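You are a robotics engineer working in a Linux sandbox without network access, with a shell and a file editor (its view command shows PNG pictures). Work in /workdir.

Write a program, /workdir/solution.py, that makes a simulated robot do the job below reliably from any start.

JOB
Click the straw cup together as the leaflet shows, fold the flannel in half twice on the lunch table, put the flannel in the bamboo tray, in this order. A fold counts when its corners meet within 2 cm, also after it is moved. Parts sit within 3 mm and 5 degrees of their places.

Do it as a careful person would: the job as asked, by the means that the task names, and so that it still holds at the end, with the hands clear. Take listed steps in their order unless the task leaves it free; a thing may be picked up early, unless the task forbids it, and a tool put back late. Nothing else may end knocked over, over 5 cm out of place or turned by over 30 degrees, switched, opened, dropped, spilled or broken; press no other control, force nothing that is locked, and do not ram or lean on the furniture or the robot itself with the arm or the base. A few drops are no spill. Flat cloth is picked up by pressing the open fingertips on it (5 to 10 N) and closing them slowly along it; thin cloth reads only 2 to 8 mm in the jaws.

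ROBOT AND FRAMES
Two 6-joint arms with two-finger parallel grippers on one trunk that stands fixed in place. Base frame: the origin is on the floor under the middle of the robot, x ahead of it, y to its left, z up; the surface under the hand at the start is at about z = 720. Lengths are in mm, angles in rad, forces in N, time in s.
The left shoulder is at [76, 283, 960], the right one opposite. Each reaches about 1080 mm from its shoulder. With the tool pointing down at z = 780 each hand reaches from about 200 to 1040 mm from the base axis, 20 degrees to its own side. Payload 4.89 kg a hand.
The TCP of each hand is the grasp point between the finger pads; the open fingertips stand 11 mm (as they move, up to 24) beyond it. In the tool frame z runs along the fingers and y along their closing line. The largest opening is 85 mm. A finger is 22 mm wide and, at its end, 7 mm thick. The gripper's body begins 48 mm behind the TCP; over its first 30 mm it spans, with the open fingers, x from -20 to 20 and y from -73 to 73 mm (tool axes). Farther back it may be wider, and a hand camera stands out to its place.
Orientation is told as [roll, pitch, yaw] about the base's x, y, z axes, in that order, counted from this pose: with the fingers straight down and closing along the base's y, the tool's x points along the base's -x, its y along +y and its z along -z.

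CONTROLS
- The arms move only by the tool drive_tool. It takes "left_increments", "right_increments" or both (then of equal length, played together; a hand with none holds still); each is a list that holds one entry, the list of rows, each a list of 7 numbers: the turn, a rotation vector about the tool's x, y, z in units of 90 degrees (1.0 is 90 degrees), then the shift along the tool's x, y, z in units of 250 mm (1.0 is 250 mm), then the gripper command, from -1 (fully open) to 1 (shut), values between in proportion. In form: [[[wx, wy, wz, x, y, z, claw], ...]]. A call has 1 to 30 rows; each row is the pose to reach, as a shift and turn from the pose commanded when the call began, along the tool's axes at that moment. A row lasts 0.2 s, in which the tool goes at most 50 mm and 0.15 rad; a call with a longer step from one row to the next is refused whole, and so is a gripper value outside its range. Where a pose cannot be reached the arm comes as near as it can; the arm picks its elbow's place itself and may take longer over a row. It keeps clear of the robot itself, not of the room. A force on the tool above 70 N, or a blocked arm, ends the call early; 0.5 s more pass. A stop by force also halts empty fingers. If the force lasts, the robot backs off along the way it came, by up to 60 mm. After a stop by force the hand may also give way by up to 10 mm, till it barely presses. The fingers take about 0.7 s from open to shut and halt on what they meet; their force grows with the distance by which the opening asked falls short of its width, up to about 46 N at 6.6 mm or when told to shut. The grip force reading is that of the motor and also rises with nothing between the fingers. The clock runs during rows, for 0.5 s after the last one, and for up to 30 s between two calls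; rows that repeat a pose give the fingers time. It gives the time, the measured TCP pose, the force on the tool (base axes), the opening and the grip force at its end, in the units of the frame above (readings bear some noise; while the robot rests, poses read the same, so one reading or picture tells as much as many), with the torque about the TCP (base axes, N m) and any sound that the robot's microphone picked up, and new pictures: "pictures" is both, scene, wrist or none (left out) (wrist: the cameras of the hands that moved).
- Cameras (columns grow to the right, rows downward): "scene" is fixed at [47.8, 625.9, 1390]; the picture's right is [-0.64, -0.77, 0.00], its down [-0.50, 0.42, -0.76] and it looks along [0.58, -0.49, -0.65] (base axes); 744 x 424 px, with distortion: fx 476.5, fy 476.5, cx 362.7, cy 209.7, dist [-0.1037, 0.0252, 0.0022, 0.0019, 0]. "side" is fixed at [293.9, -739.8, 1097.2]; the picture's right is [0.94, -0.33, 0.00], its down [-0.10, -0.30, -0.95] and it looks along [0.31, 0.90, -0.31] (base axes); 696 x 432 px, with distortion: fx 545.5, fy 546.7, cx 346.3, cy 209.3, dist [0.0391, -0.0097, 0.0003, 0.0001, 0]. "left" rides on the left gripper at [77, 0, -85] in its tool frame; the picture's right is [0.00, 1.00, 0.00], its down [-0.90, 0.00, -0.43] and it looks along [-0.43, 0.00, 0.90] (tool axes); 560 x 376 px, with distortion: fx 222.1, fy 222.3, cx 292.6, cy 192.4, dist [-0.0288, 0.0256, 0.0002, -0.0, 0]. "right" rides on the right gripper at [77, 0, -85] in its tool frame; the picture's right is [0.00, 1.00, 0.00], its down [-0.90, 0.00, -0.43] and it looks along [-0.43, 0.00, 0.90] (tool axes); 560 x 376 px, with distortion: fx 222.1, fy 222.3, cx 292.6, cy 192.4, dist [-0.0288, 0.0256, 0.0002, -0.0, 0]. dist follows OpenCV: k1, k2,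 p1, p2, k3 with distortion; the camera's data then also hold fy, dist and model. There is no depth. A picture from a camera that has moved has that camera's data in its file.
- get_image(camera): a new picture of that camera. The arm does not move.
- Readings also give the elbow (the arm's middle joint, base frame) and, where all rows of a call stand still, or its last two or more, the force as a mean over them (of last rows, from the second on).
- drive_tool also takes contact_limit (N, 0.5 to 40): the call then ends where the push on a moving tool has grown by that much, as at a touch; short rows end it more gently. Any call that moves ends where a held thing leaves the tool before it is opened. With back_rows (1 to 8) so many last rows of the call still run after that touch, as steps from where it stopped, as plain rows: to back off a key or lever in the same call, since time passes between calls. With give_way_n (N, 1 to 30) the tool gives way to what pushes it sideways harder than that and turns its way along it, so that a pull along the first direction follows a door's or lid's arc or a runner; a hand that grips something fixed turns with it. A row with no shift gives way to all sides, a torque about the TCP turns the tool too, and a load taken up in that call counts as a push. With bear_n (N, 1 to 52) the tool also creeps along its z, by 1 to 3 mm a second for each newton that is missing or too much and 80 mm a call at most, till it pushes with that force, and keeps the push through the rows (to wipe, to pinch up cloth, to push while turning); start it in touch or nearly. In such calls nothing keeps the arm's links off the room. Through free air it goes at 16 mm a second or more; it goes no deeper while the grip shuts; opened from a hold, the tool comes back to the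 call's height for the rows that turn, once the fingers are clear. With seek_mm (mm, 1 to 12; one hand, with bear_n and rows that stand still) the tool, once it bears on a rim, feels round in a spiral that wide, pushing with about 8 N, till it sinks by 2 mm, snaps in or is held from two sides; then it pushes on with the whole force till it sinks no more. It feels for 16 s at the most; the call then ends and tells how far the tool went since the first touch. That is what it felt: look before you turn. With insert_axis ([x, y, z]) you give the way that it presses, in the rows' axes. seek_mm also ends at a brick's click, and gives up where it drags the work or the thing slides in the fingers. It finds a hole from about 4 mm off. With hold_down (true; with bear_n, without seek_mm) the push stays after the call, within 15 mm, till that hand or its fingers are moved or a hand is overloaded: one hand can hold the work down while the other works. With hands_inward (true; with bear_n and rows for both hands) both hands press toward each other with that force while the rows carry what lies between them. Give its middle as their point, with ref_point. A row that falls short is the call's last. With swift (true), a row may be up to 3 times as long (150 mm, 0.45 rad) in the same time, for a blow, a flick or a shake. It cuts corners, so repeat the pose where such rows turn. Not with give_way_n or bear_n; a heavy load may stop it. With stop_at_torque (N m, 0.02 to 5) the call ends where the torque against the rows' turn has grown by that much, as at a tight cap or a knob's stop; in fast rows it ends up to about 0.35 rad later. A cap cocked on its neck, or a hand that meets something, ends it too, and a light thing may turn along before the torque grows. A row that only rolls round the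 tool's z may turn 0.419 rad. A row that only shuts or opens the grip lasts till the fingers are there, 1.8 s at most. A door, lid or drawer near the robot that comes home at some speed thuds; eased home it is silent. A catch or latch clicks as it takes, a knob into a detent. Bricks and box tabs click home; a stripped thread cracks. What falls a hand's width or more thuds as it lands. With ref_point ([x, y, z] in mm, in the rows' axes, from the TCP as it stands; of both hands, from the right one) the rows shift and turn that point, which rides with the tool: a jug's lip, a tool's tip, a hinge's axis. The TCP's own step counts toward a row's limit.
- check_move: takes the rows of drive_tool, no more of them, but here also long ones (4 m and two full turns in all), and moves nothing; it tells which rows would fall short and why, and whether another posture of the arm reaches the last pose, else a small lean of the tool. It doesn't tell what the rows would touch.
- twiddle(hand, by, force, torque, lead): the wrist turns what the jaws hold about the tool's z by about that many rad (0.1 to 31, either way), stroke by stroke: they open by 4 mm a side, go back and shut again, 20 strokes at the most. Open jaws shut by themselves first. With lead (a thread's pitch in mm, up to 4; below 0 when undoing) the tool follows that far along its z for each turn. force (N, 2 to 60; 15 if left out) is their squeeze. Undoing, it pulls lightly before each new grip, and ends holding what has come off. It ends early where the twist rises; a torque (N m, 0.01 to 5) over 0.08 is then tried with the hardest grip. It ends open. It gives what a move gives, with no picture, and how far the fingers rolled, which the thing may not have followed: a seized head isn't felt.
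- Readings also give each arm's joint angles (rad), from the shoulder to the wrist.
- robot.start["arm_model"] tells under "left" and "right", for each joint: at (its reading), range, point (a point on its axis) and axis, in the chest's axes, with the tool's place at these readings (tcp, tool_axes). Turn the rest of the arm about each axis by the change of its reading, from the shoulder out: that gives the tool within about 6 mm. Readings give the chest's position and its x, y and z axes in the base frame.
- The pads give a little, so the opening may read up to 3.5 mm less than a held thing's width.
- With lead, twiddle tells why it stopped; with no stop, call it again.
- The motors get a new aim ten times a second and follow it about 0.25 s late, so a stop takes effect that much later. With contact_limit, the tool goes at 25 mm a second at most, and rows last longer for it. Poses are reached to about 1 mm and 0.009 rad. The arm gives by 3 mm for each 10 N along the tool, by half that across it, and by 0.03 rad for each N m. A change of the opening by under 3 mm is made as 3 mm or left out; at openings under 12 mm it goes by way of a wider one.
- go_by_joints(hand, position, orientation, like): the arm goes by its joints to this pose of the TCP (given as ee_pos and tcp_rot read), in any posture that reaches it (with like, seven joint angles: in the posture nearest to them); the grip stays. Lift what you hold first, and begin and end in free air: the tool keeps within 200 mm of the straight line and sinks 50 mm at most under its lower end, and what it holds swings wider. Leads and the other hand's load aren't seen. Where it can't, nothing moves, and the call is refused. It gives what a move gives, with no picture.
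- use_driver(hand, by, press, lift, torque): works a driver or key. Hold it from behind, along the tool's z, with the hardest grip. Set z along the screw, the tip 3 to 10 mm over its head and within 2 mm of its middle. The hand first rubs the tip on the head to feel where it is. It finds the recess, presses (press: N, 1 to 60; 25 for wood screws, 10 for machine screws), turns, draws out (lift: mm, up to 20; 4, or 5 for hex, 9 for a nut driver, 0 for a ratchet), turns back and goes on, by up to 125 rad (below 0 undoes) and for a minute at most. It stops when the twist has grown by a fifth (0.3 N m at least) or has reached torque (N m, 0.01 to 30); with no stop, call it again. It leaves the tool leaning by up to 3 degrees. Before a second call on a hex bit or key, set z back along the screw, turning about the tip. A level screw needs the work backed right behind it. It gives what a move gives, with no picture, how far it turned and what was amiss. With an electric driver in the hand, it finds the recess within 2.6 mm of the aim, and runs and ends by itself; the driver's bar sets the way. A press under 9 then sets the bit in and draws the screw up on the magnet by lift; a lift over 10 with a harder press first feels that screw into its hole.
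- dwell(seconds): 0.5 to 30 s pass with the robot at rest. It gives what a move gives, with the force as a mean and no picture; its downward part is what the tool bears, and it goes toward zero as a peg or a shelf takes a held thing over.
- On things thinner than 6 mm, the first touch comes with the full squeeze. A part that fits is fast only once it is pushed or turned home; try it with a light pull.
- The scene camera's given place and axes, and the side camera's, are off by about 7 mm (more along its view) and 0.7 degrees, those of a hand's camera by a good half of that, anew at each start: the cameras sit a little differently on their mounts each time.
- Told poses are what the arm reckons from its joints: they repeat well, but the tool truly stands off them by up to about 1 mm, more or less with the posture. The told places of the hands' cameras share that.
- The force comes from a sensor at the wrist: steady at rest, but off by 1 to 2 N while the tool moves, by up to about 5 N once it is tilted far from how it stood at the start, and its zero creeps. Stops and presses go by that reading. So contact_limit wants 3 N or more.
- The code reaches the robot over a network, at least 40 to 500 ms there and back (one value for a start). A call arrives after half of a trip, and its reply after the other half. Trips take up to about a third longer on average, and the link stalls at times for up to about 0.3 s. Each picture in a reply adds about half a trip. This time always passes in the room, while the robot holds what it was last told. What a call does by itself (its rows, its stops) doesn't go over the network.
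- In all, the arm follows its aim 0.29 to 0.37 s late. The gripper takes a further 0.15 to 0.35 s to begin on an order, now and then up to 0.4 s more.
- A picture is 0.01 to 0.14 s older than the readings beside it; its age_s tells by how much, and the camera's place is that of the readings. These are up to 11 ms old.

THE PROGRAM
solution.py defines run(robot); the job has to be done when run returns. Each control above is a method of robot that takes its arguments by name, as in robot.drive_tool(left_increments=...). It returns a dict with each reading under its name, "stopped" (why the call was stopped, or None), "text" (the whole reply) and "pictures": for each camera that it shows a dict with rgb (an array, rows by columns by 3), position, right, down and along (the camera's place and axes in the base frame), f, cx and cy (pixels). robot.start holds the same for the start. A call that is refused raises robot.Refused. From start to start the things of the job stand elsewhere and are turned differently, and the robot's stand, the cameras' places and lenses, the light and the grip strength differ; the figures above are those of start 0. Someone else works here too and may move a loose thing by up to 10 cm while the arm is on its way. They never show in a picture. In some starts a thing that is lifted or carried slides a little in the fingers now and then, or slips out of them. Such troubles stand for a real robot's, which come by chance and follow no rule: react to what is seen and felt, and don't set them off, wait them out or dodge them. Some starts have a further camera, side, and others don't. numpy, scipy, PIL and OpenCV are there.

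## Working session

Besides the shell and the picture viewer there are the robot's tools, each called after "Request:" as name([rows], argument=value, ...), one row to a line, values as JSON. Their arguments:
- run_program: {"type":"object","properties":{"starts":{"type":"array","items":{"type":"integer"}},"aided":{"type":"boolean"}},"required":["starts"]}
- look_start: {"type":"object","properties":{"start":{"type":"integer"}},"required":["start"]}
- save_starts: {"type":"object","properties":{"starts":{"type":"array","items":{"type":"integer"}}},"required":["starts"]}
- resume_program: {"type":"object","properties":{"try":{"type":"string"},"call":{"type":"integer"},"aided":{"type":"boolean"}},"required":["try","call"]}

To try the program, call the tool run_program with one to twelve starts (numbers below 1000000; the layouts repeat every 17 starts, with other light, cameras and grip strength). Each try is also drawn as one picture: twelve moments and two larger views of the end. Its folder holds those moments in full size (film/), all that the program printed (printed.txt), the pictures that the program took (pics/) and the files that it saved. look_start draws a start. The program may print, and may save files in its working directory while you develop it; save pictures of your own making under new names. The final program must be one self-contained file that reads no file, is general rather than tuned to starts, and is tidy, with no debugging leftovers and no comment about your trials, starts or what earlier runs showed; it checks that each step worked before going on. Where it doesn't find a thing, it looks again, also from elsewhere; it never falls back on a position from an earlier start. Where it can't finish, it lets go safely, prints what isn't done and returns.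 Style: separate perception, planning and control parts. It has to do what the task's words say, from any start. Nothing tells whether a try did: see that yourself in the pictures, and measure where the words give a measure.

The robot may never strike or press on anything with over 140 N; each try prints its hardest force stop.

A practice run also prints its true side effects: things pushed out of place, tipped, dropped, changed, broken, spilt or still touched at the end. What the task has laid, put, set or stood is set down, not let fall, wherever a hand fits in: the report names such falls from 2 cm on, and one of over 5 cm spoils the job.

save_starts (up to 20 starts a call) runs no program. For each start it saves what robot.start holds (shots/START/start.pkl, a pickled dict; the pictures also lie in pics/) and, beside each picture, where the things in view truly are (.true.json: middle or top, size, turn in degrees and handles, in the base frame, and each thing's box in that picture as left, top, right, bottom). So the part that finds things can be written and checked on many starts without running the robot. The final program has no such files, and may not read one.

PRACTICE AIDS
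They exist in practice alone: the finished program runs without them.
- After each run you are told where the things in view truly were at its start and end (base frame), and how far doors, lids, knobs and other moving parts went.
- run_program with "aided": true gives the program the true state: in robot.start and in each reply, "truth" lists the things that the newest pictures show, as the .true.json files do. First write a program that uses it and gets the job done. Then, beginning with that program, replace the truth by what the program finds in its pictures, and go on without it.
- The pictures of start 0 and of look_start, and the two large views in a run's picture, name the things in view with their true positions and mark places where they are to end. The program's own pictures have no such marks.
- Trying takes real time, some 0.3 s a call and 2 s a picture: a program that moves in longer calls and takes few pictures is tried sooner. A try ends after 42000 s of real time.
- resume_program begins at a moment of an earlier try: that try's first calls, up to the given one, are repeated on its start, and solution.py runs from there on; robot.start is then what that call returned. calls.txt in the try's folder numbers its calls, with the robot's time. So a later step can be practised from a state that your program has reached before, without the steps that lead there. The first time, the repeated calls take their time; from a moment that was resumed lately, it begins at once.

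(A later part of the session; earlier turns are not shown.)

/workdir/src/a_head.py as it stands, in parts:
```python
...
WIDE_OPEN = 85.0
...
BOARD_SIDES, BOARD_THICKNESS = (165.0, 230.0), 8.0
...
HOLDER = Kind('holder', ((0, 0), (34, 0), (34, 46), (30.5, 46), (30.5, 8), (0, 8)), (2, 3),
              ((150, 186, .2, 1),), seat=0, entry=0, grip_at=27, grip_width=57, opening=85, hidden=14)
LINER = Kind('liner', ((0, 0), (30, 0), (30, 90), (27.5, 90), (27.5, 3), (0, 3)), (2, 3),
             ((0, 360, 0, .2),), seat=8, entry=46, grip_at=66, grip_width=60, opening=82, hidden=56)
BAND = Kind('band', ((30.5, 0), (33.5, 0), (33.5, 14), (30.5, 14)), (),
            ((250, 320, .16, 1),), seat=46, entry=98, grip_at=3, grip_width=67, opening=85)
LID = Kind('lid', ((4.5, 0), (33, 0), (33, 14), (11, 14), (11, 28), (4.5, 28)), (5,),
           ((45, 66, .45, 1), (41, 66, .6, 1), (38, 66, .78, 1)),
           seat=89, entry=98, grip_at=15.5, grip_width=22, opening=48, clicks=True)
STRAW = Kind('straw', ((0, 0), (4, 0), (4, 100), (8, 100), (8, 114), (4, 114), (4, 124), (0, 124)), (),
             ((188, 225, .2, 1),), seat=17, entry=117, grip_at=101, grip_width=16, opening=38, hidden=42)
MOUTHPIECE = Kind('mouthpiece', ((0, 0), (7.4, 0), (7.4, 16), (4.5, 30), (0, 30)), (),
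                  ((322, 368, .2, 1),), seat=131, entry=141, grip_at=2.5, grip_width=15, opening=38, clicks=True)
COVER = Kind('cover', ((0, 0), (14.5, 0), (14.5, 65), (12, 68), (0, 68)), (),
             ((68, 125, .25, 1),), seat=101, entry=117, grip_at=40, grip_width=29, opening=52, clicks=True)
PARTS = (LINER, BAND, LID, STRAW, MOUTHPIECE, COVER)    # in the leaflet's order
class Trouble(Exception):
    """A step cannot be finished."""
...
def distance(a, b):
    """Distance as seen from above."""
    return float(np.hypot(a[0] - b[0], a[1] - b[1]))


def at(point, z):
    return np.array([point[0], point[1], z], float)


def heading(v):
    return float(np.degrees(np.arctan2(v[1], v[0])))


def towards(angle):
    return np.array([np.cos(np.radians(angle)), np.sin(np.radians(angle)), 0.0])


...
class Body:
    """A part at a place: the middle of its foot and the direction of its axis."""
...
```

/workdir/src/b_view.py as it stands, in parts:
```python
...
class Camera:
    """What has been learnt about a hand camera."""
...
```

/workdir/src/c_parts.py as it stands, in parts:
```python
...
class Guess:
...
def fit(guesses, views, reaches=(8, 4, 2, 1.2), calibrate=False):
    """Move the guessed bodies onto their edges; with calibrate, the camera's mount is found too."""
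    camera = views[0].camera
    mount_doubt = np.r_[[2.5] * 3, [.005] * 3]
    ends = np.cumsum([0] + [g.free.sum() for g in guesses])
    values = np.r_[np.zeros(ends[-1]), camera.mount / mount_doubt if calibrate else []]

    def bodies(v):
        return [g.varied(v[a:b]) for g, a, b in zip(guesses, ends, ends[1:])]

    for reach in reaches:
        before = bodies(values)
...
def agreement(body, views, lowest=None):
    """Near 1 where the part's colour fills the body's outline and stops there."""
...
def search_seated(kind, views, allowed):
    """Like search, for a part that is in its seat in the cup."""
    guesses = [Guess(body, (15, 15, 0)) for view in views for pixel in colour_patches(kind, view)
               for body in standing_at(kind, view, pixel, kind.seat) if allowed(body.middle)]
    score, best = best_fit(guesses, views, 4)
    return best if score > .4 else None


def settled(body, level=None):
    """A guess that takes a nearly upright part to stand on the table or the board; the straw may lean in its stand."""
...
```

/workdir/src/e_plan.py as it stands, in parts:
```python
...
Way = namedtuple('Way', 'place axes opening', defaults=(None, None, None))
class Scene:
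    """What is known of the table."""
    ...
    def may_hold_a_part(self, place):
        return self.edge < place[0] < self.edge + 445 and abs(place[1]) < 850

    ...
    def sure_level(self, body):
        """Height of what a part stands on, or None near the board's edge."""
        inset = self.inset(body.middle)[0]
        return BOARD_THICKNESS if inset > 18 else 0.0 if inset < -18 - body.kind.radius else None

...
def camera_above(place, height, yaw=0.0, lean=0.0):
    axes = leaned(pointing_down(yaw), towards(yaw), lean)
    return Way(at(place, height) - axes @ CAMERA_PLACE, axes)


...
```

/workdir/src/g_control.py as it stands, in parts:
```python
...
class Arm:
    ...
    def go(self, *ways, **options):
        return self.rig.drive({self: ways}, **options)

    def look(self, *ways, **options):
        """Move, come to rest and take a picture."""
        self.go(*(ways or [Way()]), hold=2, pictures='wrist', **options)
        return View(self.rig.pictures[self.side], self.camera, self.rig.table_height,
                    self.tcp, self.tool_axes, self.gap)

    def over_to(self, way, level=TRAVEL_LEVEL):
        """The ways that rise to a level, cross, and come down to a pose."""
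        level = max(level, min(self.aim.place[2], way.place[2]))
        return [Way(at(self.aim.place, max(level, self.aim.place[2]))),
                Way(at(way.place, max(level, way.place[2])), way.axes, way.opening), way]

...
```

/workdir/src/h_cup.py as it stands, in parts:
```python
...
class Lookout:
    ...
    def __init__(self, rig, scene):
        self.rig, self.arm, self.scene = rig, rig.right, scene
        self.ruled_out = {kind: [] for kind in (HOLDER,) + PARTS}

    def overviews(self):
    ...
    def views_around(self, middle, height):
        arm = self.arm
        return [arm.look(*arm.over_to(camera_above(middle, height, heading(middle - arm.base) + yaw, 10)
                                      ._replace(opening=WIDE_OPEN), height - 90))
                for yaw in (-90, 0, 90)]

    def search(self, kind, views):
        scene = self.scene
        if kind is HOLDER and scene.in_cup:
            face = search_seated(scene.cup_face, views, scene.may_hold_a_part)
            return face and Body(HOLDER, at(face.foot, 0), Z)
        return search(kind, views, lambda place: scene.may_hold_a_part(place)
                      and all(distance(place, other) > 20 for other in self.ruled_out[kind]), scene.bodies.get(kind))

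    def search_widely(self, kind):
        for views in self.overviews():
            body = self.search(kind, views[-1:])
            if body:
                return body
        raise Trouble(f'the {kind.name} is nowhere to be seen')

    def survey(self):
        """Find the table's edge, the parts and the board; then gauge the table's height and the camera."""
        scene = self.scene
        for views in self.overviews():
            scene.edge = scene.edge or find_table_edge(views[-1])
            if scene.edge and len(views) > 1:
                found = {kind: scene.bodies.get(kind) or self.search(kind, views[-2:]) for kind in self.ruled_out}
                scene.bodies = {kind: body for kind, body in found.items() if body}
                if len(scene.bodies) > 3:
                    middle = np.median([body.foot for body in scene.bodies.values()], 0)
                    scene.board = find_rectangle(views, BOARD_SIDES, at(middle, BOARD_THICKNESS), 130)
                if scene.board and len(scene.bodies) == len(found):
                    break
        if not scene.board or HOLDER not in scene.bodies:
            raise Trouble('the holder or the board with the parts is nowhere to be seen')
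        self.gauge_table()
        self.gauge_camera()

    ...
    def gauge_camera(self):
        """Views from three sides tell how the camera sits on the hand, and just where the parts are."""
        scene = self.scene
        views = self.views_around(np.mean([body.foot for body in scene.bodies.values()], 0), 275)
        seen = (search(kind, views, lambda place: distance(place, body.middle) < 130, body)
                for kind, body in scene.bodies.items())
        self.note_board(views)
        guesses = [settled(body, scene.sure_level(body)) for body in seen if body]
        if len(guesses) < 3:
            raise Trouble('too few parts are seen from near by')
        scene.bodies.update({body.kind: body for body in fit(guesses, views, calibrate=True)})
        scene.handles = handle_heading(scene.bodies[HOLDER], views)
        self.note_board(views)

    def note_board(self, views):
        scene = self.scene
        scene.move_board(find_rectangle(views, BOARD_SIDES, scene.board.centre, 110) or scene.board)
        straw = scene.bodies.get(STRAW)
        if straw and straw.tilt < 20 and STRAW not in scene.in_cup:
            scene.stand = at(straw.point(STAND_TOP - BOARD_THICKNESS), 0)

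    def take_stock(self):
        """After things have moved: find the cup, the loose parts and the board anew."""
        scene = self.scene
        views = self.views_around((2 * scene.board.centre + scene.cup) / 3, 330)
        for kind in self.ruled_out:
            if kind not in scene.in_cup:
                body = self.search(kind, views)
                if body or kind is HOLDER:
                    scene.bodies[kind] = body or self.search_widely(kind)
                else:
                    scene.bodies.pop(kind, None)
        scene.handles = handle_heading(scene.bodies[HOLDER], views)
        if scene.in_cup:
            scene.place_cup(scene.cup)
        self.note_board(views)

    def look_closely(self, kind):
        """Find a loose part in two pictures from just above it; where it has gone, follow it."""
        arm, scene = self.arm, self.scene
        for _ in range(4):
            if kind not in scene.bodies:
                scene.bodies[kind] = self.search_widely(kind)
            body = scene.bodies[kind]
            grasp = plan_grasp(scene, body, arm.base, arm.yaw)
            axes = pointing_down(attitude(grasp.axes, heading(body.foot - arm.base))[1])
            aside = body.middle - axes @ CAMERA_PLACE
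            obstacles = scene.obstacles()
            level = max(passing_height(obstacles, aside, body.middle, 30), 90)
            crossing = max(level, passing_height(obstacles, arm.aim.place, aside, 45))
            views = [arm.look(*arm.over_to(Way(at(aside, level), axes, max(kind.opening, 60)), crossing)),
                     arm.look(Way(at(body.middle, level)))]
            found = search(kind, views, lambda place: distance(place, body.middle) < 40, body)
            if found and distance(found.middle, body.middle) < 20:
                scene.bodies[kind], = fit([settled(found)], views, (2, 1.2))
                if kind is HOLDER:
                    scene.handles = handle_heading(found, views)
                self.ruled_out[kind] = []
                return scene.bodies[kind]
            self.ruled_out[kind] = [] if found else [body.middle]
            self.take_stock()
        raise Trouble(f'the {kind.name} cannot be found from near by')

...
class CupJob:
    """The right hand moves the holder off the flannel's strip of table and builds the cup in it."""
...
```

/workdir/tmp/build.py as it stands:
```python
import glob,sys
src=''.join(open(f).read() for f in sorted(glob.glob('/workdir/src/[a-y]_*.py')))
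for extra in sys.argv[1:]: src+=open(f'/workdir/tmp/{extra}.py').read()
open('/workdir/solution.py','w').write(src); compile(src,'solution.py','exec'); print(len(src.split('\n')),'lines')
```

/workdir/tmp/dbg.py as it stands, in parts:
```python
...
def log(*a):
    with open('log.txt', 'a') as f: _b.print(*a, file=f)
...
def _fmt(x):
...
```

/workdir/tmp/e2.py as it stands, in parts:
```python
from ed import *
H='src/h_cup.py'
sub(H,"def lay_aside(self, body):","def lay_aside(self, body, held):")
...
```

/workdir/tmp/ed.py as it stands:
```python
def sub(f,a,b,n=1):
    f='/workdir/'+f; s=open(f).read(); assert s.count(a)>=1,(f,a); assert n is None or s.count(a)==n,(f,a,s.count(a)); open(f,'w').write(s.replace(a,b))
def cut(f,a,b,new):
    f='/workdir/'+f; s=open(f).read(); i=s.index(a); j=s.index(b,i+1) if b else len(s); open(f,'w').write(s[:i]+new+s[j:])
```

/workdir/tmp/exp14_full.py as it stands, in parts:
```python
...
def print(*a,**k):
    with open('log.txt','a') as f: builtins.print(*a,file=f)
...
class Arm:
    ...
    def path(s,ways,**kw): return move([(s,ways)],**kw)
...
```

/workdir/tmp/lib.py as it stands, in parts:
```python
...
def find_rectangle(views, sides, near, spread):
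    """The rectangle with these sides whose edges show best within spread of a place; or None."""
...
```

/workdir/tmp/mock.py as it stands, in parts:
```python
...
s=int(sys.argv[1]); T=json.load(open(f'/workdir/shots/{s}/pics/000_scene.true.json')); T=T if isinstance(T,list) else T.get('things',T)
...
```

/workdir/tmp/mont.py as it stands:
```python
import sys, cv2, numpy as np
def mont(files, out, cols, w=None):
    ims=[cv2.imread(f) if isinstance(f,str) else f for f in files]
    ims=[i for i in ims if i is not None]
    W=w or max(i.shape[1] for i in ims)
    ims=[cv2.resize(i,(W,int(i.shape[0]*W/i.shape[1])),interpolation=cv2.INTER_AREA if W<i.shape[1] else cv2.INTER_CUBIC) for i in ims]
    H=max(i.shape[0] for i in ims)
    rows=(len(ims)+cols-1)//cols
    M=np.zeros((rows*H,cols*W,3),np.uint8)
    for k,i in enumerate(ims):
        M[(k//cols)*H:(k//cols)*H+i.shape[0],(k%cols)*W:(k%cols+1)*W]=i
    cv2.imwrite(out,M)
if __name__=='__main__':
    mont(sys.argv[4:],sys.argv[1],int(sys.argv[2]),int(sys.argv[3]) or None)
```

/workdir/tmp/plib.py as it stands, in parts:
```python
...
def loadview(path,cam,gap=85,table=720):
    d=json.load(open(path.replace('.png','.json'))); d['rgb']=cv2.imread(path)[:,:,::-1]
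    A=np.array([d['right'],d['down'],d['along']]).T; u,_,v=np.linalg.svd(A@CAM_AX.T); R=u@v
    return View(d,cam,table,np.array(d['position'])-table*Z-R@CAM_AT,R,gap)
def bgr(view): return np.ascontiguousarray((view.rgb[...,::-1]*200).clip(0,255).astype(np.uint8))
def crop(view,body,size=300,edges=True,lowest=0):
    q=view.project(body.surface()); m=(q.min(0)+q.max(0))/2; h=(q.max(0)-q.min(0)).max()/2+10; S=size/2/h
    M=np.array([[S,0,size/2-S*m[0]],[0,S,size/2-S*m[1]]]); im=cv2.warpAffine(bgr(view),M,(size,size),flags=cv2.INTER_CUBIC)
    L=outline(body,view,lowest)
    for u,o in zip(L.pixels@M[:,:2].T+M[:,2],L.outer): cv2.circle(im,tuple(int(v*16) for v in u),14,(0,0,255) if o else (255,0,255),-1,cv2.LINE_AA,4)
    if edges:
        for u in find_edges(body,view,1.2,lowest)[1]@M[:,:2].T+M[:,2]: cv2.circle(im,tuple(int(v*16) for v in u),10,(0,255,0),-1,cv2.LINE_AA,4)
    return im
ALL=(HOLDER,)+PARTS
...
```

```bash
cd /workdir && cat > tmp/e3.py <<'E'
from ed import *
H='src/h_cup.py'
sub(H,"        self.ruled_out = {kind: [] for kind in (HOLDER,) + PARTS}\n","        self.ruled_out = {}     # by kind: a place where it has just been missed\n")
sub(H,"""        return search(kind, views, lambda place: scene.may_hold_a_part(place)
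                      and all(distance(place, other) > 20 for other in self.ruled_out[kind]), scene.bodies.get(kind))
""","""        missed = self.ruled_out.get(kind)
        return search(kind, views, lambda place: scene.may_hold_a_part(place)
                      and (missed is None or distance(place, missed) > 20), scene.bodies.get(kind))
""")
sub(H,"self.search(kind, views[-2:]) for kind in self.ruled_out}","self.search(kind, views[-2:]) for kind in (HOLDER,) + PARTS}")
sub(H,"""        seen = (search(kind, views, lambda place: distance(place, body.middle) < 130, body)
                for kind, body in scene.bodies.items())
        self.note_board(views)
""","""        self.note_board(views)
        seen = [self.search(kind, views) for kind in scene.bodies]
""")
sub(H,"""        for kind in self.ruled_out:
            if kind not in scene.in_cup:
                body = self.search(kind, views)
                if body or kind is HOLDER:
                    scene.bodies[kind] = body or self.search_widely(kind)
                else:
                    scene.bodies.pop(kind, None)
""","""        scene.bodies[HOLDER] = self.search(HOLDER, views) or self.search_widely(HOLDER)
        for kind in PARTS[len(scene.in_cup):]:
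            body = self.search(kind, views)
            if body:
                scene.bodies[kind] = body
""")
sub(H,"""        arm, scene = self.arm, self.scene
        for _ in range(4):
            if kind not in scene.bodies:""","""        arm, scene = self.arm, self.scene
        self.ruled_out = {}
        for _ in range(4):
            if kind not in scene.bodies:""")
sub(H,"""                self.ruled_out[kind] = []
                return scene.bodies[kind]
            self.ruled_out[kind] = [] if found else [body.middle]
            self.take_stock()
""","""                self.ruled_out = {}
                return scene.bodies[kind]
            if not found and kind is not HOLDER:
                self.ruled_out = {kind: scene.bodies.pop(kind).middle}
            self.take_stock()
""")
E
python3 tmp/e3.py; cat > tmp/drop.py <<'E'
_bring = CupJob.bring_over_cup; _run2 = _MAIN; _DROPS = []
def _MAIN(robot):
    global _rng
    h = int(abs(robot.start['left_ee_pos'][0] * 10 + robot.start['pictures']['right']['f'] * 100)); _rng = np.random.default_rng(h)
    _DROPS.extend(_rng.choice([LINER, LID, STRAW, STRAW, STRAW, MOUTHPIECE, COVER, COVER, BAND], _NDROP, replace=False)); log('DROPS', _fmt(_DROPS))
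    _run2(robot)
def _bring2(s, held):
    if held.kind in _DROPS:
        _DROPS.remove(held.kind); arm = s.arm; f = _rng.uniform(0, 1)
        level = s.scene.cup_top + 18 + held.foot[2] + 10; goal = s.scene.cup + 77 * X
        arm.go(Way(at(arm.aim.place, max(level, arm.aim.place[2] + 60))), step=30)
        arm.go(Way(at(arm.aim.place + f * (goal - arm.aim.place), arm.aim.place[2])), Way(opening=held.kind.opening), step=30, lenient=True)
        arm.go(Way(), hold=3, lenient=True); log('DROPPED', held.kind.name, f)
        raise Trouble('test drop')
    return _bring(s, held)
CupJob.bring_over_cup = _bring2
_NDROP = 1
E
python3 tmp/build.py dbg && for s in 0 4; do python3 tmp/mock.py $s | tail -3; done; cat > tmp/t8.py <<'E'
from plib import *
import time
d='runs/016_start10/pics/'
cam=Camera()
v0=loadview(d+'002_right.png',cam)
V=[loadview(d+n+'_right.png',cam) for n in ('008','010','011')] if os.path.exists(d+'008_right.png') else None
print(sorted(os.listdir(d))[:30])
t=time.time()
B=[search(k,V,lambda p:447<p[0]<890) for k in ALL]; print(time.time()-t)
sc=Scene(); sc.board=find_rectangle(V,BOARD_SIDES,np.array([686,-287,8.]),110); print(sc.board[:2],time.time()-t)
for b in B: print(b.kind.name,b.middle,round(b.tilt),sc.sure_level(b),round(agreement(b,V),2))
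B=fit([settled(b,sc.sure_level(b)) for b in B],V,calibrate=True); print(cam.mount*[1,1,1,57,57,57],time.time()-t)
for b in B: print(b.kind.name,b.middle,round(b.tilt),round(agreement(b,V),2))
print(find_rectangle(V,BOARD_SIDES,np.array([686,-287,8.]),110)[:2])
for n,g in ((('205',),85),(('211','212'),60),(('220','221'),60)):
    V=[loadview(d+m+'_right.png',cam,g) for m in n]; b=search(STRAW,V,lambda p:447<p[0]<890); print(n,b and (b.middle,b.axis,agreement(b,V)))
    b=search_seated(LID,V,lambda p:447<p[0]<890); print('  lid',b and (b.middle,agreement(b,V)))
E
python3 tmp/t8.py
```

```text
1884 lines
0 time 375 calls 151 pics 44 {'holder': [445.0, -424.0, 8.0], 'mouthpiece': [445.0, -424.0, 120.0], 'cover': [445.0, -424.0, 90.0]}
4 time 388 calls 154 pics 45 {'holder': [545.0, -520.0, 8.0], 'mouthpiece': [545.0, -520.0, 127.0], 'cover': [545.0, -520.0, 90.0]}
['000_left.json', '000_left.png', '000_right.json', '000_right.png', '000_scene.json', '000_scene.png', '000_side.json', '000_side.png', '002_right.json', '002_right.png', '003_right.json', '003_right.png', '008_right.json', '008_right.png', '010_right.json', '010_right.png', '011_right.json', '011_right.png', '013_right.json', '013_right.png', '015_right.json', '015_right.png', '019_right.json', '019_right.png', '028_right.json', '028_right.png', '029_right.json', '029_right.png', '033_right.json', '033_right.png']
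19.297513961791992
(array([ 693. , -297.5,    8. ]), 0.0) 20.846307516098022
holder [747.39 -88.21  23.6 ] 4 0.0 0.62
liner [ 801.01 -219.21   41.92] 8 None 0.85
band [ 736.03 -312.38    4.6 ] 6 8.0 0.86
lid [ 648.61 -218.58   10.81] 0 8.0 0.82
straw [ 746.38 -393.89   66.24] 3 8.0 0.55
mouthpiece [ 644.4  -303.16   15.94] 3 8.0 0.8
cover [ 648.67 -373.3    33.16] 1 8.0 0.83
[ -0.33   2.28 -10.06  -0.32  -0.26  -0.05] 21.914769649505615
holder [752.49 -76.63  23.  ] 0 0.66
liner [ 800.71 -220.33   50.23] 9 0.88
band [ 736.88 -313.68   15.  ] 0 0.96
lid [ 650.31 -220.2    22.  ] 0 0.83
straw [ 748.08 -400.83   70.  ] 1 0.66
mouthpiece [ 645.4  -304.66   23.  ] 0 0.9
cover [ 649.06 -375.27   42.  ] 0 0.88
(array([ 695.5, -295. ,    8. ]), 0.0)
('205',) (array([ 655.74, -460.67,   11.93]), array([-0.86, -0.51, -0.04]), np.float64(0.6193442568182945))
  lid (array([ 548.32, -464.11,  103.  ]), np.float64(0.7825018167495728))
('211', '212') (array([ 654.31, -462.45,    5.18]), array([-0.85, -0.52,  0.05]), np.float64(0.5871506517881567))
  lid (array([ 540.65, -456.67,  103.  ]), np.float64(0.8971959948539734))
('220', '221') (array([ 661.62, -456.11,   -0.26]), array([-0.84, -0.53,  0.11]), np.float64(0.8157299234313624))
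  lid (array([ 540.76, -456.46,  103.  ]), np.float64(0.9311157975059288))
```

```bash
cd /workdir && sed -i 's/mount_doubt = np.r_\[\[2.5\] \* 3, /mount_doubt = np.r_[2.5, 2.5, 6, /' src/c_parts.py && cat > tmp/t8.py <<'E'
from plib import *
d='runs/016_start10/pics/'
cam=Camera(); v0=loadview(d+'002_right.png',cam); cam.mount=np.array([-.33,2.28,-10,-.32/57,-.26/57,0])
V=[loadview(d+n+'_right.png',cam) for n in ('008','010','011')]
b=Body(STRAW,np.array([745,-390,8.]),Z)
ims=[cv2.resize(bgr(v),None,fx=.66,fy=.66) for v in V]
cr=[cv2.resize(crop(v,b,248),ims[0].shape[1::-1]) for v in V]
cv2.imwrite('tmp/o.png',np.vstack([np.hstack(ims),np.hstack(cr)]))
E
python3 tmp/t8.py
```

```text
(no output)
```

View /workdir/tmp/o.png

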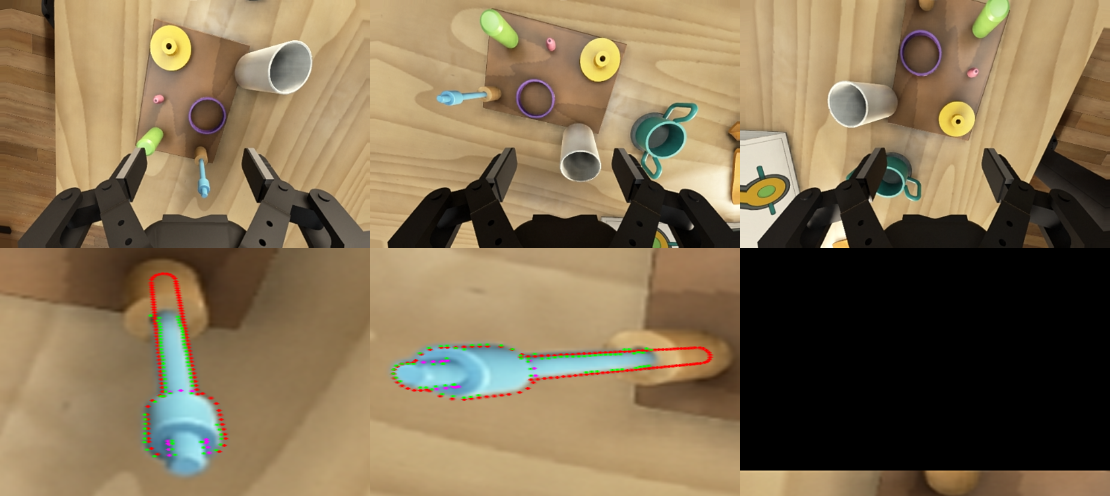

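```bash
cd /workdir && cat > tmp/e4.py <<'E'
from ed import *
cut('src/h_cup.py',"        arm = self.arm\n        return [arm.look(*arm.over_to(camera_above(middle","    def search(self","""        arm = self.arm
        ways = [camera_above(middle - .18 * height * towards(yaw), height, yaw)._replace(opening=WIDE_OPEN)
                for yaw in heading(middle - arm.base) + np.array([-90, 0, 90])]
        return [arm.look(*arm.over_to(way, height - 85)) for way in ways]

""")
E
python3 tmp/e4.py; python3 tmp/build.py dbg cuponly drop; cat > tmp/sum.sh <<'E'
#!/bin/bash
# summary of a batch's cup logs
for d in /workdir/runs/$1_start*; do echo "== $(basename $d) $(grep -h '^DROPS\|^REAL' $d/log.txt | tr '\n' ' ') $(grep -h EDGE $d/log.txt | head -1 | sed 's/.*mount/mount/')"
python3 - $d/log.txt <<'P'
import sys,re
L=open(sys.argv[1]).read().split('\n'); out=[]; last=None
for i,l in enumerate(L):
    if l.startswith('>> add'): out.append('|'+l[7:])
    elif l.startswith('!!'):
        m=l.split(': ',1)[1]
        if m!=last: out.append(f'[{i+1}:{m.replace("a move was stopped: stopped in ","").replace("(right hand): the ","")[:46]}]')
        last=m; continue
    elif l.startswith('DROPPED'): out.append('DROP')
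    elif l.startswith('>> take_stock'): out.append('stock')
    elif l.startswith('>> feel'): out.append('seek')
    elif l.startswith('>> lay_aside'): out.append('aside')
    elif l.startswith('>> press_from'): out.append('top')
    elif l.startswith('<< lower_into_cup  False'): out.append('rim')
    elif l.startswith('   AGREE') and float(l.split()[1])<.45: out.append(f'ag{l.split()[1]}{l.split()[2][:2]}')
    elif l.startswith('<< look_closely'):
        m=re.search(r'ERR \[(.*)\] tilt (\d+)/(\d+)',l)
        if m:
            e=[float(x) for x in m[1].split(',')]
            if max(map(abs,e))>2.6 or abs(int(m[2])-int(m[3]))>5: out.append(f'ERR{i+1}{e}t{m[2]}/{m[3]}')
            elif int(m[3])>5: out.append(f't{m[3]}')
    elif 'Traceback' in l: out.append('CRASH')
    if 'heard' in l: out.append(l.split('heard: ')[-1][:5])
    if l.startswith('>>'): last=None
print('  ',' '.join(out))
P
done
E
chmod +x tmp/sum.sh
```

```text
1903 lines
```

Request:
run_program(starts=[1,2,3,5,6,7,8,9,10,14], aided=true)

```text
start 1: the program ran to its end; ended at 202 s after 62 calls; force stops 0; side effects: none; picture: runs/017_start1/film.png
truly, at the start (base frame, mm): two-handled cup holder middle [673.0, -20.0, 756.0], turned 111.0 degrees; white cup liner middle [690.0, -167.0, 773.0], turned -90.0 degrees; purple name band middle [687.0, -263.0, 735.0], turned -90.0 degrees; blue straw middle [695.0, -340.0, 790.0], turned -90.0 degrees; yellow cup lid middle [600.0, -170.0, 742.0], turned -90.0 degrees; pink mouthpiece middle [595.0, -255.0, 743.0], turned -90.0 degrees; green straw cover middle [600.0, -325.0, 762.0], turned -90.0 degrees; flannel middle [645.0, 195.0, 738.0], its own corners [[549.0, 207.0, 723.0], [632.0, 133.0, 723.0], [821.0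, 226.0, 723.0], [611.0, 301.0, 725.0]], 38% lying open; lunch table top [800.0, 100.0, 720.0], turned 180.0 degrees; cloth tray top [665.0, 436.0, 725.0], turned -86.0 degrees; bamboo tray middle [665.0, 436.0, 729.0], turned -86.0 degrees; cup parts board middle [645.0, -245.0, 742.0], turned -90.0 degrees
truly, at the end (base frame, mm): two-handled cup holder middle [503.0, -422.0, 756.0], turned 91.0 degrees; white cup liner middle [690.0, -167.0, 773.0], turned -90.0 degrees; purple name band middle [687.0, -263.0, 735.0], turned -90.0 degrees; blue straw middle [695.0, -340.0, 790.0], turned -90.0 degrees; yellow cup lid middle [600.0, -170.0, 742.0], turned -90.0 degrees; pink mouthpiece middle [595.0, -255.0, 743.0], turned -90.0 degrees; green straw cover middle [600.0, -325.0, 762.0], turned -90.0 degrees; flannel middle [645.0, 195.0, 738.0], its own corners [[549.0, 207.0, 723.0], [632.0, 133.0, 723.0], [821.0, 226.0, 723.0], [611.0, 301.0, 725.0]], 38% lying open; lunch table top [800.0, 100.0, 720.0], turned 180.0 degrees; cloth tray top [665.0, 436.0, 725.0], turned -86.0 degrees; bamboo tray middle [665.0, 436.0, 729.0], turned -86.0 degrees; straw cup leaflet middle [968.0, 19.0, 853.0], turned -102.0 degrees
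Not done: click the cup together (a move was refused: the rows must be a list of 1 to 30 entries).

start 2: the program ran to its end; ended at 49 s after 11 calls; force stops 0; side effects: none; picture: runs/017_start2/film.png
truly, at the start (base frame, mm): two-handled cup holder middle [623.0, -55.0, 756.0], turned -2.0 degrees; white cup liner middle [590.0, -217.0, 773.0], turned -90.0 degrees; purple name band middle [587.0, -313.0, 735.0], turned -90.0 degrees; blue straw middle [595.0, -390.0, 790.0], turned -90.0 degrees; yellow cup lid middle [500.0, -220.0, 742.0], turned -90.0 degrees; pink mouthpiece middle [495.0, -305.0, 743.0], turned -90.0 degrees; green straw cover middle [500.0, -375.0, 762.0], turned -90.0 degrees; flannel middle [545.0, 143.0, 740.0], its own corners [[450.0, 157.0, 723.0], [532.0, 83.0, 723.0], [719.0, 177.0, 723.0], [507.0, 241.0, 757.0]], 35% lying open; lunch table top [700.0, 50.0, 720.0], turned -180.0 degrees; cloth tray top [563.0, 322.0, 725.0], turned -93.0 degrees; straw cup leaflet middle [868.0, 147.0, 853.0], turned -104.0 degrees; bamboo tray middle [563.0, 322.0, 729.0], turned -93.0 degrees; cup parts board middle [545.0, -295.0, 742.0], turned -90.0 degrees
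truly, at the end (base frame, mm): two-handled cup holder middle [623.0, -55.0, 756.0], turned -2.0 degrees; white cup liner middle [590.0, -217.0, 773.0], turned -90.0 degrees; purple name band middle [587.0, -313.0, 735.0], turned -90.0 degrees; blue straw middle [595.0, -390.0, 790.0], turned -90.0 degrees; yellow cup lid middle [500.0, -220.0, 742.0], turned -90.0 degrees; pink mouthpiece middle [495.0, -305.0, 743.0], turned -90.0 degrees; green straw cover middle [500.0, -375.0, 762.0], turned -90.0 degrees; flannel middle [545.0, 143.0, 740.0], its own corners [[450.0, 157.0, 723.0], [532.0, 83.0, 723.0], [719.0, 177.0, 723.0], [507.0, 241.0, 757.0]], 35% lying open; lunch table top [700.0, 50.0, 720.0], turned -180.0 degrees; cloth tray top [563.0, 322.0, 725.0], turned -93.0 degrees; bamboo tray middle [563.0, 322.0, 729.0], turned -93.0 degrees; cup parts board middle [545.0, -295.0, 742.0], turned -90.0 degrees; straw cup leaflet middle [868.0, 147.0, 853.0], turned -104.0 degrees
Not done: find the things (the holder or the board with the parts is nowhere to be seen).
Not done: clear the holder out of the way.
Not done: click the cup together.
Not done: fold the flannel twice.
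Not done: put the flannel in the tray.

start 3: the program ran to its end; ended at 252 s after 71 calls; force stops 0; side effects: none; picture: runs/017_start3/film.png
truly, at the start (base frame, mm): two-handled cup holder middle [764.0, -62.0, 756.0], turned -139.0 degrees; white cup liner middle [761.0, -222.0, 773.0], turned -95.0 degrees; purple name band middle [750.0, -317.0, 735.0], turned -95.0 degrees; blue straw middle [752.0, -395.0, 790.0], turned -95.0 degrees; yellow cup lid middle [671.0, -218.0, 742.0], turned -95.0 degrees; pink mouthpiece middle [659.0, -302.0, 743.0], turned -95.0 degrees; green straw cover middle [658.0, -372.0, 762.0], turned -95.0 degrees; flannel middle [695.0, 145.0, 738.0], its own corners [[599.0, 157.0, 723.0], [682.0, 83.0, 723.0], [871.0, 176.0, 723.0], [661.0, 251.0, 725.0]], 38% lying open; lunch table top [850.0, 50.0, 720.0], turned 180.0 degrees; cloth tray top [612.0, 354.0, 725.0], turned -65.0 degrees; cup parts board middle [710.0, -296.0, 742.0], turned -95.0 degrees; bamboo tray middle [612.0, 354.0, 729.0], turned -65.0 degrees
truly, at the end (base frame, mm): two-handled cup holder middle [549.0, -477.0, 756.0], turned -89.0 degrees; white cup liner middle [761.0, -222.0, 773.0], turned -95.0 degrees; purple name band middle [750.0, -317.0, 735.0], turned -95.0 degrees; blue straw middle [752.0, -395.0, 790.0], turned -95.0 degrees; yellow cup lid middle [671.0, -218.0, 742.0], turned -95.0 degrees; pink mouthpiece middle [659.0, -302.0, 743.0], turned -95.0 degrees; green straw cover middle [658.0, -372.0, 762.0], turned -95.0 degrees; flannel middle [695.0, 145.0, 738.0], its own corners [[599.0, 157.0, 723.0], [682.0, 83.0, 723.0], [871.0, 176.0, 723.0], [661.0, 251.0, 725.0]], 38% lying open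; lunch table top [850.0, 50.0, 720.0], turned 180.0 degrees; cloth tray top [612.0, 354.0, 725.0], turned -65.0 degrees; straw cup leaflet middle [1021.0, 23.0, 853.0], turned -73.0 degrees; bamboo tray middle [612.0, 354.0, 729.0], turned -65.0 degrees; cup parts board middle [710.0, -296.0, 742.0], turned -95.0 degrees
Not done: click the cup together (a move was refused: the rows must be a list of 1 to 30 entries).

start 5: the program ran to its end; ended at 1758 s after 405 calls; force stops 0; side effects: none; picture: runs/017_start5/film.png
truly, at the start (base frame, mm): two-handled cup holder middle [703.0, -32.0, 756.0], turned 85.0 degrees; white cup liner middle [746.0, -168.0, 773.0], turned -94.0 degrees; purple name band middle [736.0, -263.0, 735.0], turned -94.0 degrees; blue straw middle [739.0, -341.0, 790.0], turned -94.0 degrees; yellow cup lid middle [656.0, -165.0, 742.0], turned -94.0 degrees; pink mouthpiece middle [645.0, -249.0, 743.0], turned -94.0 degrees; green straw cover middle [645.0, -319.0, 762.0], turned -94.0 degrees; flannel middle [696.0, 194.0, 739.0], its own corners [[600.0, 207.0, 723.0], [682.0, 133.0, 723.0], [871.0, 224.0, 723.0], [663.0, 288.0, 757.0]], 36% lying open; lunch table top [850.0, 100.0, 720.0], turned 180.0 degrees; cloth tray top [705.0, 381.0, 725.0], turned -86.0 degrees; bamboo tray middle [705.0, 381.0, 729.0], turned -86.0 degrees; cup parts board middle [696.0, -243.0, 742.0], turned -94.0 degrees
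truly, at the end (base frame, mm): two-handled cup holder middle [538.0, -466.0, 756.0], turned 69.0 degrees; white cup liner middle [538.0, -466.0, 773.0], turned -79.0 degrees; purple name band middle [538.0, -466.0, 773.0], turned -30.0 degrees; blue straw middle [739.0, -341.0, 790.0], turned -94.0 degrees; yellow cup lid middle [591.0, -246.0, 734.0], turned 148.0 degrees; pink mouthpiece middle [660.0, -222.0, 735.0], turned 7.0 degrees; green straw cover middle [647.0, -321.0, 762.0], turned -94.0 degrees; flannel middle [696.0, 194.0, 739.0], its own corners [[600.0, 207.0, 723.0], [682.0, 133.0, 723.0], [871.0, 224.0, 723.0], [663.0, 288.0, 757.0]], 36% lying open; lunch table top [850.0, 100.0, 720.0], turned 180.0 degrees; cloth tray top [705.0, 381.0, 725.0], turned -86.0 degrees; cup parts board middle [696.0, -243.0, 742.0], turned -94.0 degrees; bamboo tray middle [705.0, 381.0, 729.0], turned -86.0 degrees
Not done: click the cup together (the lid does not stay where it is seen).

start 6: the program ran to its end; ended at 1141 s after 414 calls; force stops 0; side effects: none; picture: runs/017_start6/film.png
truly, at the start (base frame, mm): two-handled cup holder middle [713.0, -18.0, 756.0], turned 83.0 degrees; white cup liner middle [745.0, -167.0, 773.0], turned -84.0 degrees; purple name band middle [751.0, -263.0, 735.0], turned -84.0 degrees; blue straw middle [767.0, -339.0, 790.0], turned -84.0 degrees; yellow cup lid middle [656.0, -179.0, 742.0], turned -84.0 degrees; pink mouthpiece middle [577.0, -191.0, 728.0], turned -60.0 degrees; green straw cover middle [671.0, -333.0, 762.0], turned -84.0 degrees; flannel middle [695.0, 195.0, 738.0], its own corners [[599.0, 207.0, 723.0], [682.0, 133.0, 723.0], [871.0, 226.0, 723.0], [665.0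, 300.0, 724.0]], 37% lying open; lunch table top [850.0, 100.0, 720.0], turned -180.0 degrees; cloth tray top [651.0, 407.0, 725.0], turned -83.0 degrees; bamboo tray middle [651.0, 407.0, 729.0], turned -83.0 degrees; cup parts board middle [708.0, -249.0, 742.0], turned -84.0 degrees
truly, at the end (base frame, mm): two-handled cup holder middle [549.0, -431.0, 756.0], turned 92.0 degrees; white cup liner middle [549.0, -430.0, 773.0], turned -151.0 degrees; purple name band middle [550.0, -431.0, 773.0], turned -68.0 degrees; blue straw middle [549.0, -430.0, 799.0], turned -150.0 degrees; yellow cup lid middle [549.0, -430.0, 823.0], turned -38.0 degrees; pink mouthpiece middle [550.0, -430.0, 867.0], turned 72.0 degrees; green straw cover middle [549.0, -430.0, 855.0], turned 6.0 degrees; flannel middle [695.0, 195.0, 738.0], its own corners [[599.0, 207.0, 723.0], [682.0, 133.0, 723.0], [871.0, 226.0, 723.0], [665.0, 300.0, 724.0]], 37% lying open; lunch table top [850.0, 100.0, 720.0], turned -180.0 degrees; cloth tray top [651.0, 407.0, 725.0], turned -83.0 degrees; cup parts board middle [708.0, -249.0, 742.0], turned -84.0 degrees; bamboo tray middle [651.0, 407.0, 729.0], turned -83.0 degrees

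start 7: the program ran to its end; ended at 909 s after 268 calls; force stops 0; side effects: none; picture: runs/017_start7/film.png
truly, at the start (base frame, mm): two-handled cup holder middle [690.0, -163.0, 756.0], turned 174.0 degrees; white cup liner middle [690.0, -317.0, 773.0], turned -90.0 degrees; purple name band middle [731.0, -418.0, 734.0], turned -90.0 degrees; blue straw middle [695.0, -490.0, 790.0], turned -90.0 degrees; yellow cup lid middle [600.0, -320.0, 742.0], turned -90.0 degrees; pink mouthpiece middle [755.0, -325.0, 728.0], turned -67.0 degrees; green straw cover middle [600.0, -475.0, 762.0], turned -90.0 degrees; flannel middle [646.0, 38.0, 741.0], its own corners [[523.0, 43.0, 729.0], [632.0, -13.0, 723.0], [795.0, 11.0, 724.0], [627.0, 156.0, 728.0]], 34% lying open; lunch table top [800.0, -50.0, 720.0], turned 180.0 degrees; cloth tray top [647.0, 211.0, 725.0], turned -79.0 degrees; bamboo tray middle [647.0, 211.0, 729.0], turned -79.0 degrees; cup parts board middle [645.0, -395.0, 742.0], turned -90.0 degrees
truly, at the end (base frame, mm): two-handled cup holder middle [494.0, -573.0, 756.0], turned 89.0 degrees; white cup liner middle [494.0, -574.0, 773.0], turned -177.0 degrees; purple name band middle [494.0, -574.0, 773.0], turned 14.0 degrees; blue straw middle [578.0, -210.0, 726.0], turned 138.0 degrees; yellow cup lid middle [494.0, -574.0, 823.0], turned 6.0 degrees; pink mouthpiece middle [755.0, -325.0, 728.0], turned -67.0 degrees; green straw cover middle [600.0, -475.0, 762.0], turned -90.0 degrees; flannel middle [646.0, 38.0, 741.0], its own corners [[523.0, 43.0, 729.0], [632.0, -13.0, 723.0], [795.0, 11.0, 724.0], [627.0, 156.0, 728.0]], 34% lying open; lunch table top [800.0, -50.0, 720.0], turned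 180.0 degrees; cloth tray top [647.0, 211.0, 725.0], turned -79.0 degrees; cup parts board middle [645.0, -395.0, 742.0], turned -90.0 degrees; bamboo tray middle [647.0, 211.0, 729.0], turned -79.0 degrees
Not done: click the cup together (the straw is nowhere to be seen).

start 8: the program ran to its end; ended at 519 s after 197 calls; force stops 0; side effects: none; picture: runs/017_start8/film.png
truly, at the start (base frame, mm): two-handled cup holder middle [749.0, 29.0, 756.0], turned -30.0 degrees; white cup liner middle [738.0, -119.0, 773.0], turned -91.0 degrees; purple name band middle [734.0, -215.0, 735.0], turned -91.0 degrees; blue straw middle [742.0, -292.0, 790.0], turned -91.0 degrees; yellow cup lid middle [648.0, -121.0, 742.0], turned -91.0 degrees; pink mouthpiece middle [642.0, -206.0, 743.0], turned -91.0 degrees; green straw cover middle [647.0, -276.0, 762.0], turned -91.0 degrees; flannel middle [696.0, 244.0, 739.0], its own corners [[599.0, 256.0, 723.0], [682.0, 183.0, 723.0], [871.0, 275.0, 723.0], [661.0, 351.0, 725.0]], 38% lying open; lunch table top [850.0, 150.0, 720.0], turned 180.0 degrees; cloth tray top [711.0, 452.0, 725.0], turned -101.0 degrees; cup parts board middle [693.0, -196.0, 742.0], turned -91.0 degrees; bamboo tray middle [711.0, 452.0, 729.0], turned -101.0 degrees
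truly, at the end (base frame, mm): two-handled cup holder middle [545.0, -371.0, 756.0], turned -90.0 degrees; white cup liner middle [545.0, -370.0, 773.0], turned -180.0 degrees; purple name band middle [545.0, -370.0, 773.0], turned -23.0 degrees; blue straw middle [804.0, -267.0, 730.0], turned -121.0 degrees; yellow cup lid middle [545.0, -370.0, 823.0], turned -99.0 degrees; pink mouthpiece middle [642.0, -206.0, 743.0], turned -91.0 degrees; green straw cover middle [647.0, -276.0, 762.0], turned -91.0 degrees; flannel middle [696.0, 244.0, 739.0], its own corners [[599.0, 256.0, 723.0], [682.0, 183.0, 723.0], [871.0, 275.0, 723.0], [661.0, 351.0, 725.0]], 38% lying open; lunch table top [850.0, 150.0, 720.0], turned 180.0 degrees; cloth tray top [711.0, 452.0, 725.0], turned -101.0 degrees; cup parts board middle [693.0, -196.0, 742.0], turned -91.0 degrees; bamboo tray middle [711.0, 452.0, 729.0], turned -101.0 degrees
Not done: click the cup together (a move was refused: the rows must be a list of 1 to 30 entries).

start 9: the program ran to its end; ended at 895 s after 301 calls; force stops 0; side effects: none; picture: runs/017_start9/film.png
truly, at the start (base frame, mm): two-handled cup holder middle [707.0, -201.0, 756.0], turned -3.0 degrees; white cup liner middle [687.0, -318.0, 773.0], turned -92.0 degrees; purple name band middle [681.0, -414.0, 735.0], turned -92.0 degrees; blue straw middle [686.0, -491.0, 790.0], turned -92.0 degrees; yellow cup lid middle [597.0, -318.0, 742.0], turned -92.0 degrees; pink mouthpiece middle [589.0, -402.0, 743.0], turned -92.0 degrees; green straw cover middle [592.0, -472.0, 762.0], turned -92.0 degrees; flannel middle [645.0, 45.0, 738.0], its own corners [[549.0, 57.0, 723.0], [632.0, -17.0, 723.0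], [821.0, 77.0, 723.0], [611.0, 152.0, 725.0]], 38% lying open; lunch table top [800.0, -50.0, 720.0], turned -180.0 degrees; cloth tray top [546.0, 285.0, 725.0], turned -93.0 degrees; cup parts board middle [640.0, -394.0, 742.0], turned -92.0 degrees; bamboo tray middle [546.0, 285.0, 729.0], turned -93.0 degrees; straw cup leaflet middle [978.0, 37.0, 853.0], turned -90.0 degrees
truly, at the end (base frame, mm): two-handled cup holder middle [495.0, -562.0, 756.0], turned -99.0 degrees; white cup liner middle [495.0, -562.0, 773.0], turned 175.0 degrees; purple name band middle [496.0, -562.0, 773.0], turned -70.0 degrees; blue straw middle [495.0, -562.0, 799.0], turned -86.0 degrees; yellow cup lid middle [495.0, -562.0, 823.0], turned -71.0 degrees; pink mouthpiece middle [495.0, -562.0, 866.0], turned -50.0 degrees; green straw cover middle [495.0, -563.0, 855.0], turned 159.0 degrees; flannel middle [645.0, 45.0, 738.0], its own corners [[549.0, 57.0, 723.0], [632.0, -17.0, 723.0], [821.0, 77.0, 723.0], [611.0, 152.0, 725.0]], 38% lying open; lunch table top [800.0, -50.0, 720.0], turned -180.0 degrees; cloth tray top [546.0, 285.0, 725.0], turned -93.0 degrees; cup parts board middle [640.0, -394.0, 742.0], turned -92.0 degrees; bamboo tray middle [546.0, 285.0, 729.0], turned -93.0 degrees

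start 10: the program ran to its end; ended at 587 s after 210 calls; force stops 0; side effects: none; picture: runs/017_start10/film.png
truly, at the start (base frame, mm): two-handled cup holder middle [752.0, -77.0, 756.0], turned -5.0 degrees; white cup liner middle [800.0, -220.0, 769.0], turned 107.0 degrees; purple name band middle [737.0, -313.0, 735.0], turned -90.0 degrees; blue straw middle [745.0, -390.0, 790.0], turned -90.0 degrees; yellow cup lid middle [650.0, -220.0, 742.0], turned -90.0 degrees; pink mouthpiece middle [645.0, -305.0, 743.0], turned -90.0 degrees; green straw cover middle [650.0, -375.0, 762.0], turned -90.0 degrees; flannel middle [695.0, 145.0, 739.0], its own corners [[599.0, 156.0, 723.0], [682.0, 83.0, 723.0], [870.0, 173.0, 723.0], [658.0, 243.0, 744.0]], 37% lying open; lunch table top [850.0, 50.0, 720.0], turned 180.0 degrees; cloth tray top [637.0, 355.0, 725.0], turned -103.0 degrees; cup parts board middle [695.0, -295.0, 742.0], turned -90.0 degrees; bamboo tray middle [637.0, 355.0, 729.0], turned -103.0 degrees
truly, at the end (base frame, mm): two-handled cup holder middle [547.0, -473.0, 756.0], turned -90.0 degrees; white cup liner middle [547.0, -473.0, 773.0], turned -161.0 degrees; purple name band middle [547.0, -473.0, 773.0], turned -78.0 degrees; blue straw middle [547.0, -473.0, 799.0], turned -15.0 degrees; yellow cup lid middle [547.0, -473.0, 823.0], turned -82.0 degrees; pink mouthpiece middle [547.0, -473.0, 866.0], turned -40.0 degrees; green straw cover middle [547.0, -473.0, 855.0], turned -103.0 degrees; flannel middle [695.0, 145.0, 739.0], its own corners [[599.0, 156.0, 723.0], [682.0, 83.0, 723.0], [870.0, 173.0, 723.0], [658.0, 243.0, 744.0]], 37% lying open; lunch table top [850.0, 50.0, 720.0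], turned 180.0 degrees; cloth tray top [637.0, 355.0, 725.0], turned -103.0 degrees; cup parts board middle [695.0, -295.0, 742.0], turned -90.0 degrees; bamboo tray middle [637.0, 355.0, 729.0], turned -103.0 degrees

start 14: the program ran to its end; ended at 1089 s after 365 calls; force stops 0; side effects: none; picture: runs/017_start14/film.png
truly, at the start (base frame, mm): two-handled cup holder middle [623.0, -136.0, 756.0], turned 17.0 degrees; white cup liner middle [640.0, -267.0, 773.0], turned -90.0 degrees; purple name band middle [637.0, -363.0, 735.0], turned -90.0 degrees; blue straw middle [645.0, -440.0, 790.0], turned -90.0 degrees; yellow cup lid middle [550.0, -270.0, 742.0], turned -90.0 degrees; pink mouthpiece middle [699.0, -269.0, 728.0], turned -23.0 degrees; green straw cover middle [550.0, -425.0, 762.0], turned -90.0 degrees; flannel middle [596.0, 94.0, 739.0], its own corners [[500.0, 107.0, 723.0], [582.0, 33.0, 723.0], [770.0, 128.0, 723.0], [566.0, 200.0, 724.0]], 36% lying open; lunch table top [750.0, 0.0, 720.0], turned -180.0 degrees; cloth tray top [584.0, 307.0, 725.0], turned -105.0 degrees; cup parts board middle [595.0, -345.0, 742.0], turned -90.0 degrees; bamboo tray middle [584.0, 307.0, 729.0], turned -105.0 degrees
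truly, at the end (base frame, mm): two-handled cup holder middle [453.0, -521.0, 756.0], turned 91.0 degrees; white cup liner middle [453.0, -520.0, 773.0], turned 178.0 degrees; purple name band middle [454.0, -521.0, 773.0], turned -69.0 degrees; blue straw middle [453.0, -520.0, 799.0], turned -36.0 degrees; yellow cup lid middle [453.0, -520.0, 823.0], turned -62.0 degrees; pink mouthpiece middle [453.0, -520.0, 866.0], turned 90.0 degrees; green straw cover middle [453.0, -520.0, 855.0], turned 1.0 degrees; flannel middle [596.0, 94.0, 739.0], its own corners [[500.0, 107.0, 723.0], [582.0, 33.0, 723.0], [770.0, 128.0, 723.0], [566.0, 200.0, 724.0]], 36% lying open; lunch table top [750.0, 0.0, 720.0], turned -180.0 degrees; cloth tray top [584.0, 307.0, 725.0], turned -105.0 degrees; cup parts board middle [595.0, -345.0, 742.0], turned -90.0 degrees; bamboo tray middle [584.0, 307.0, 729.0], turned -105.0 degrees
```

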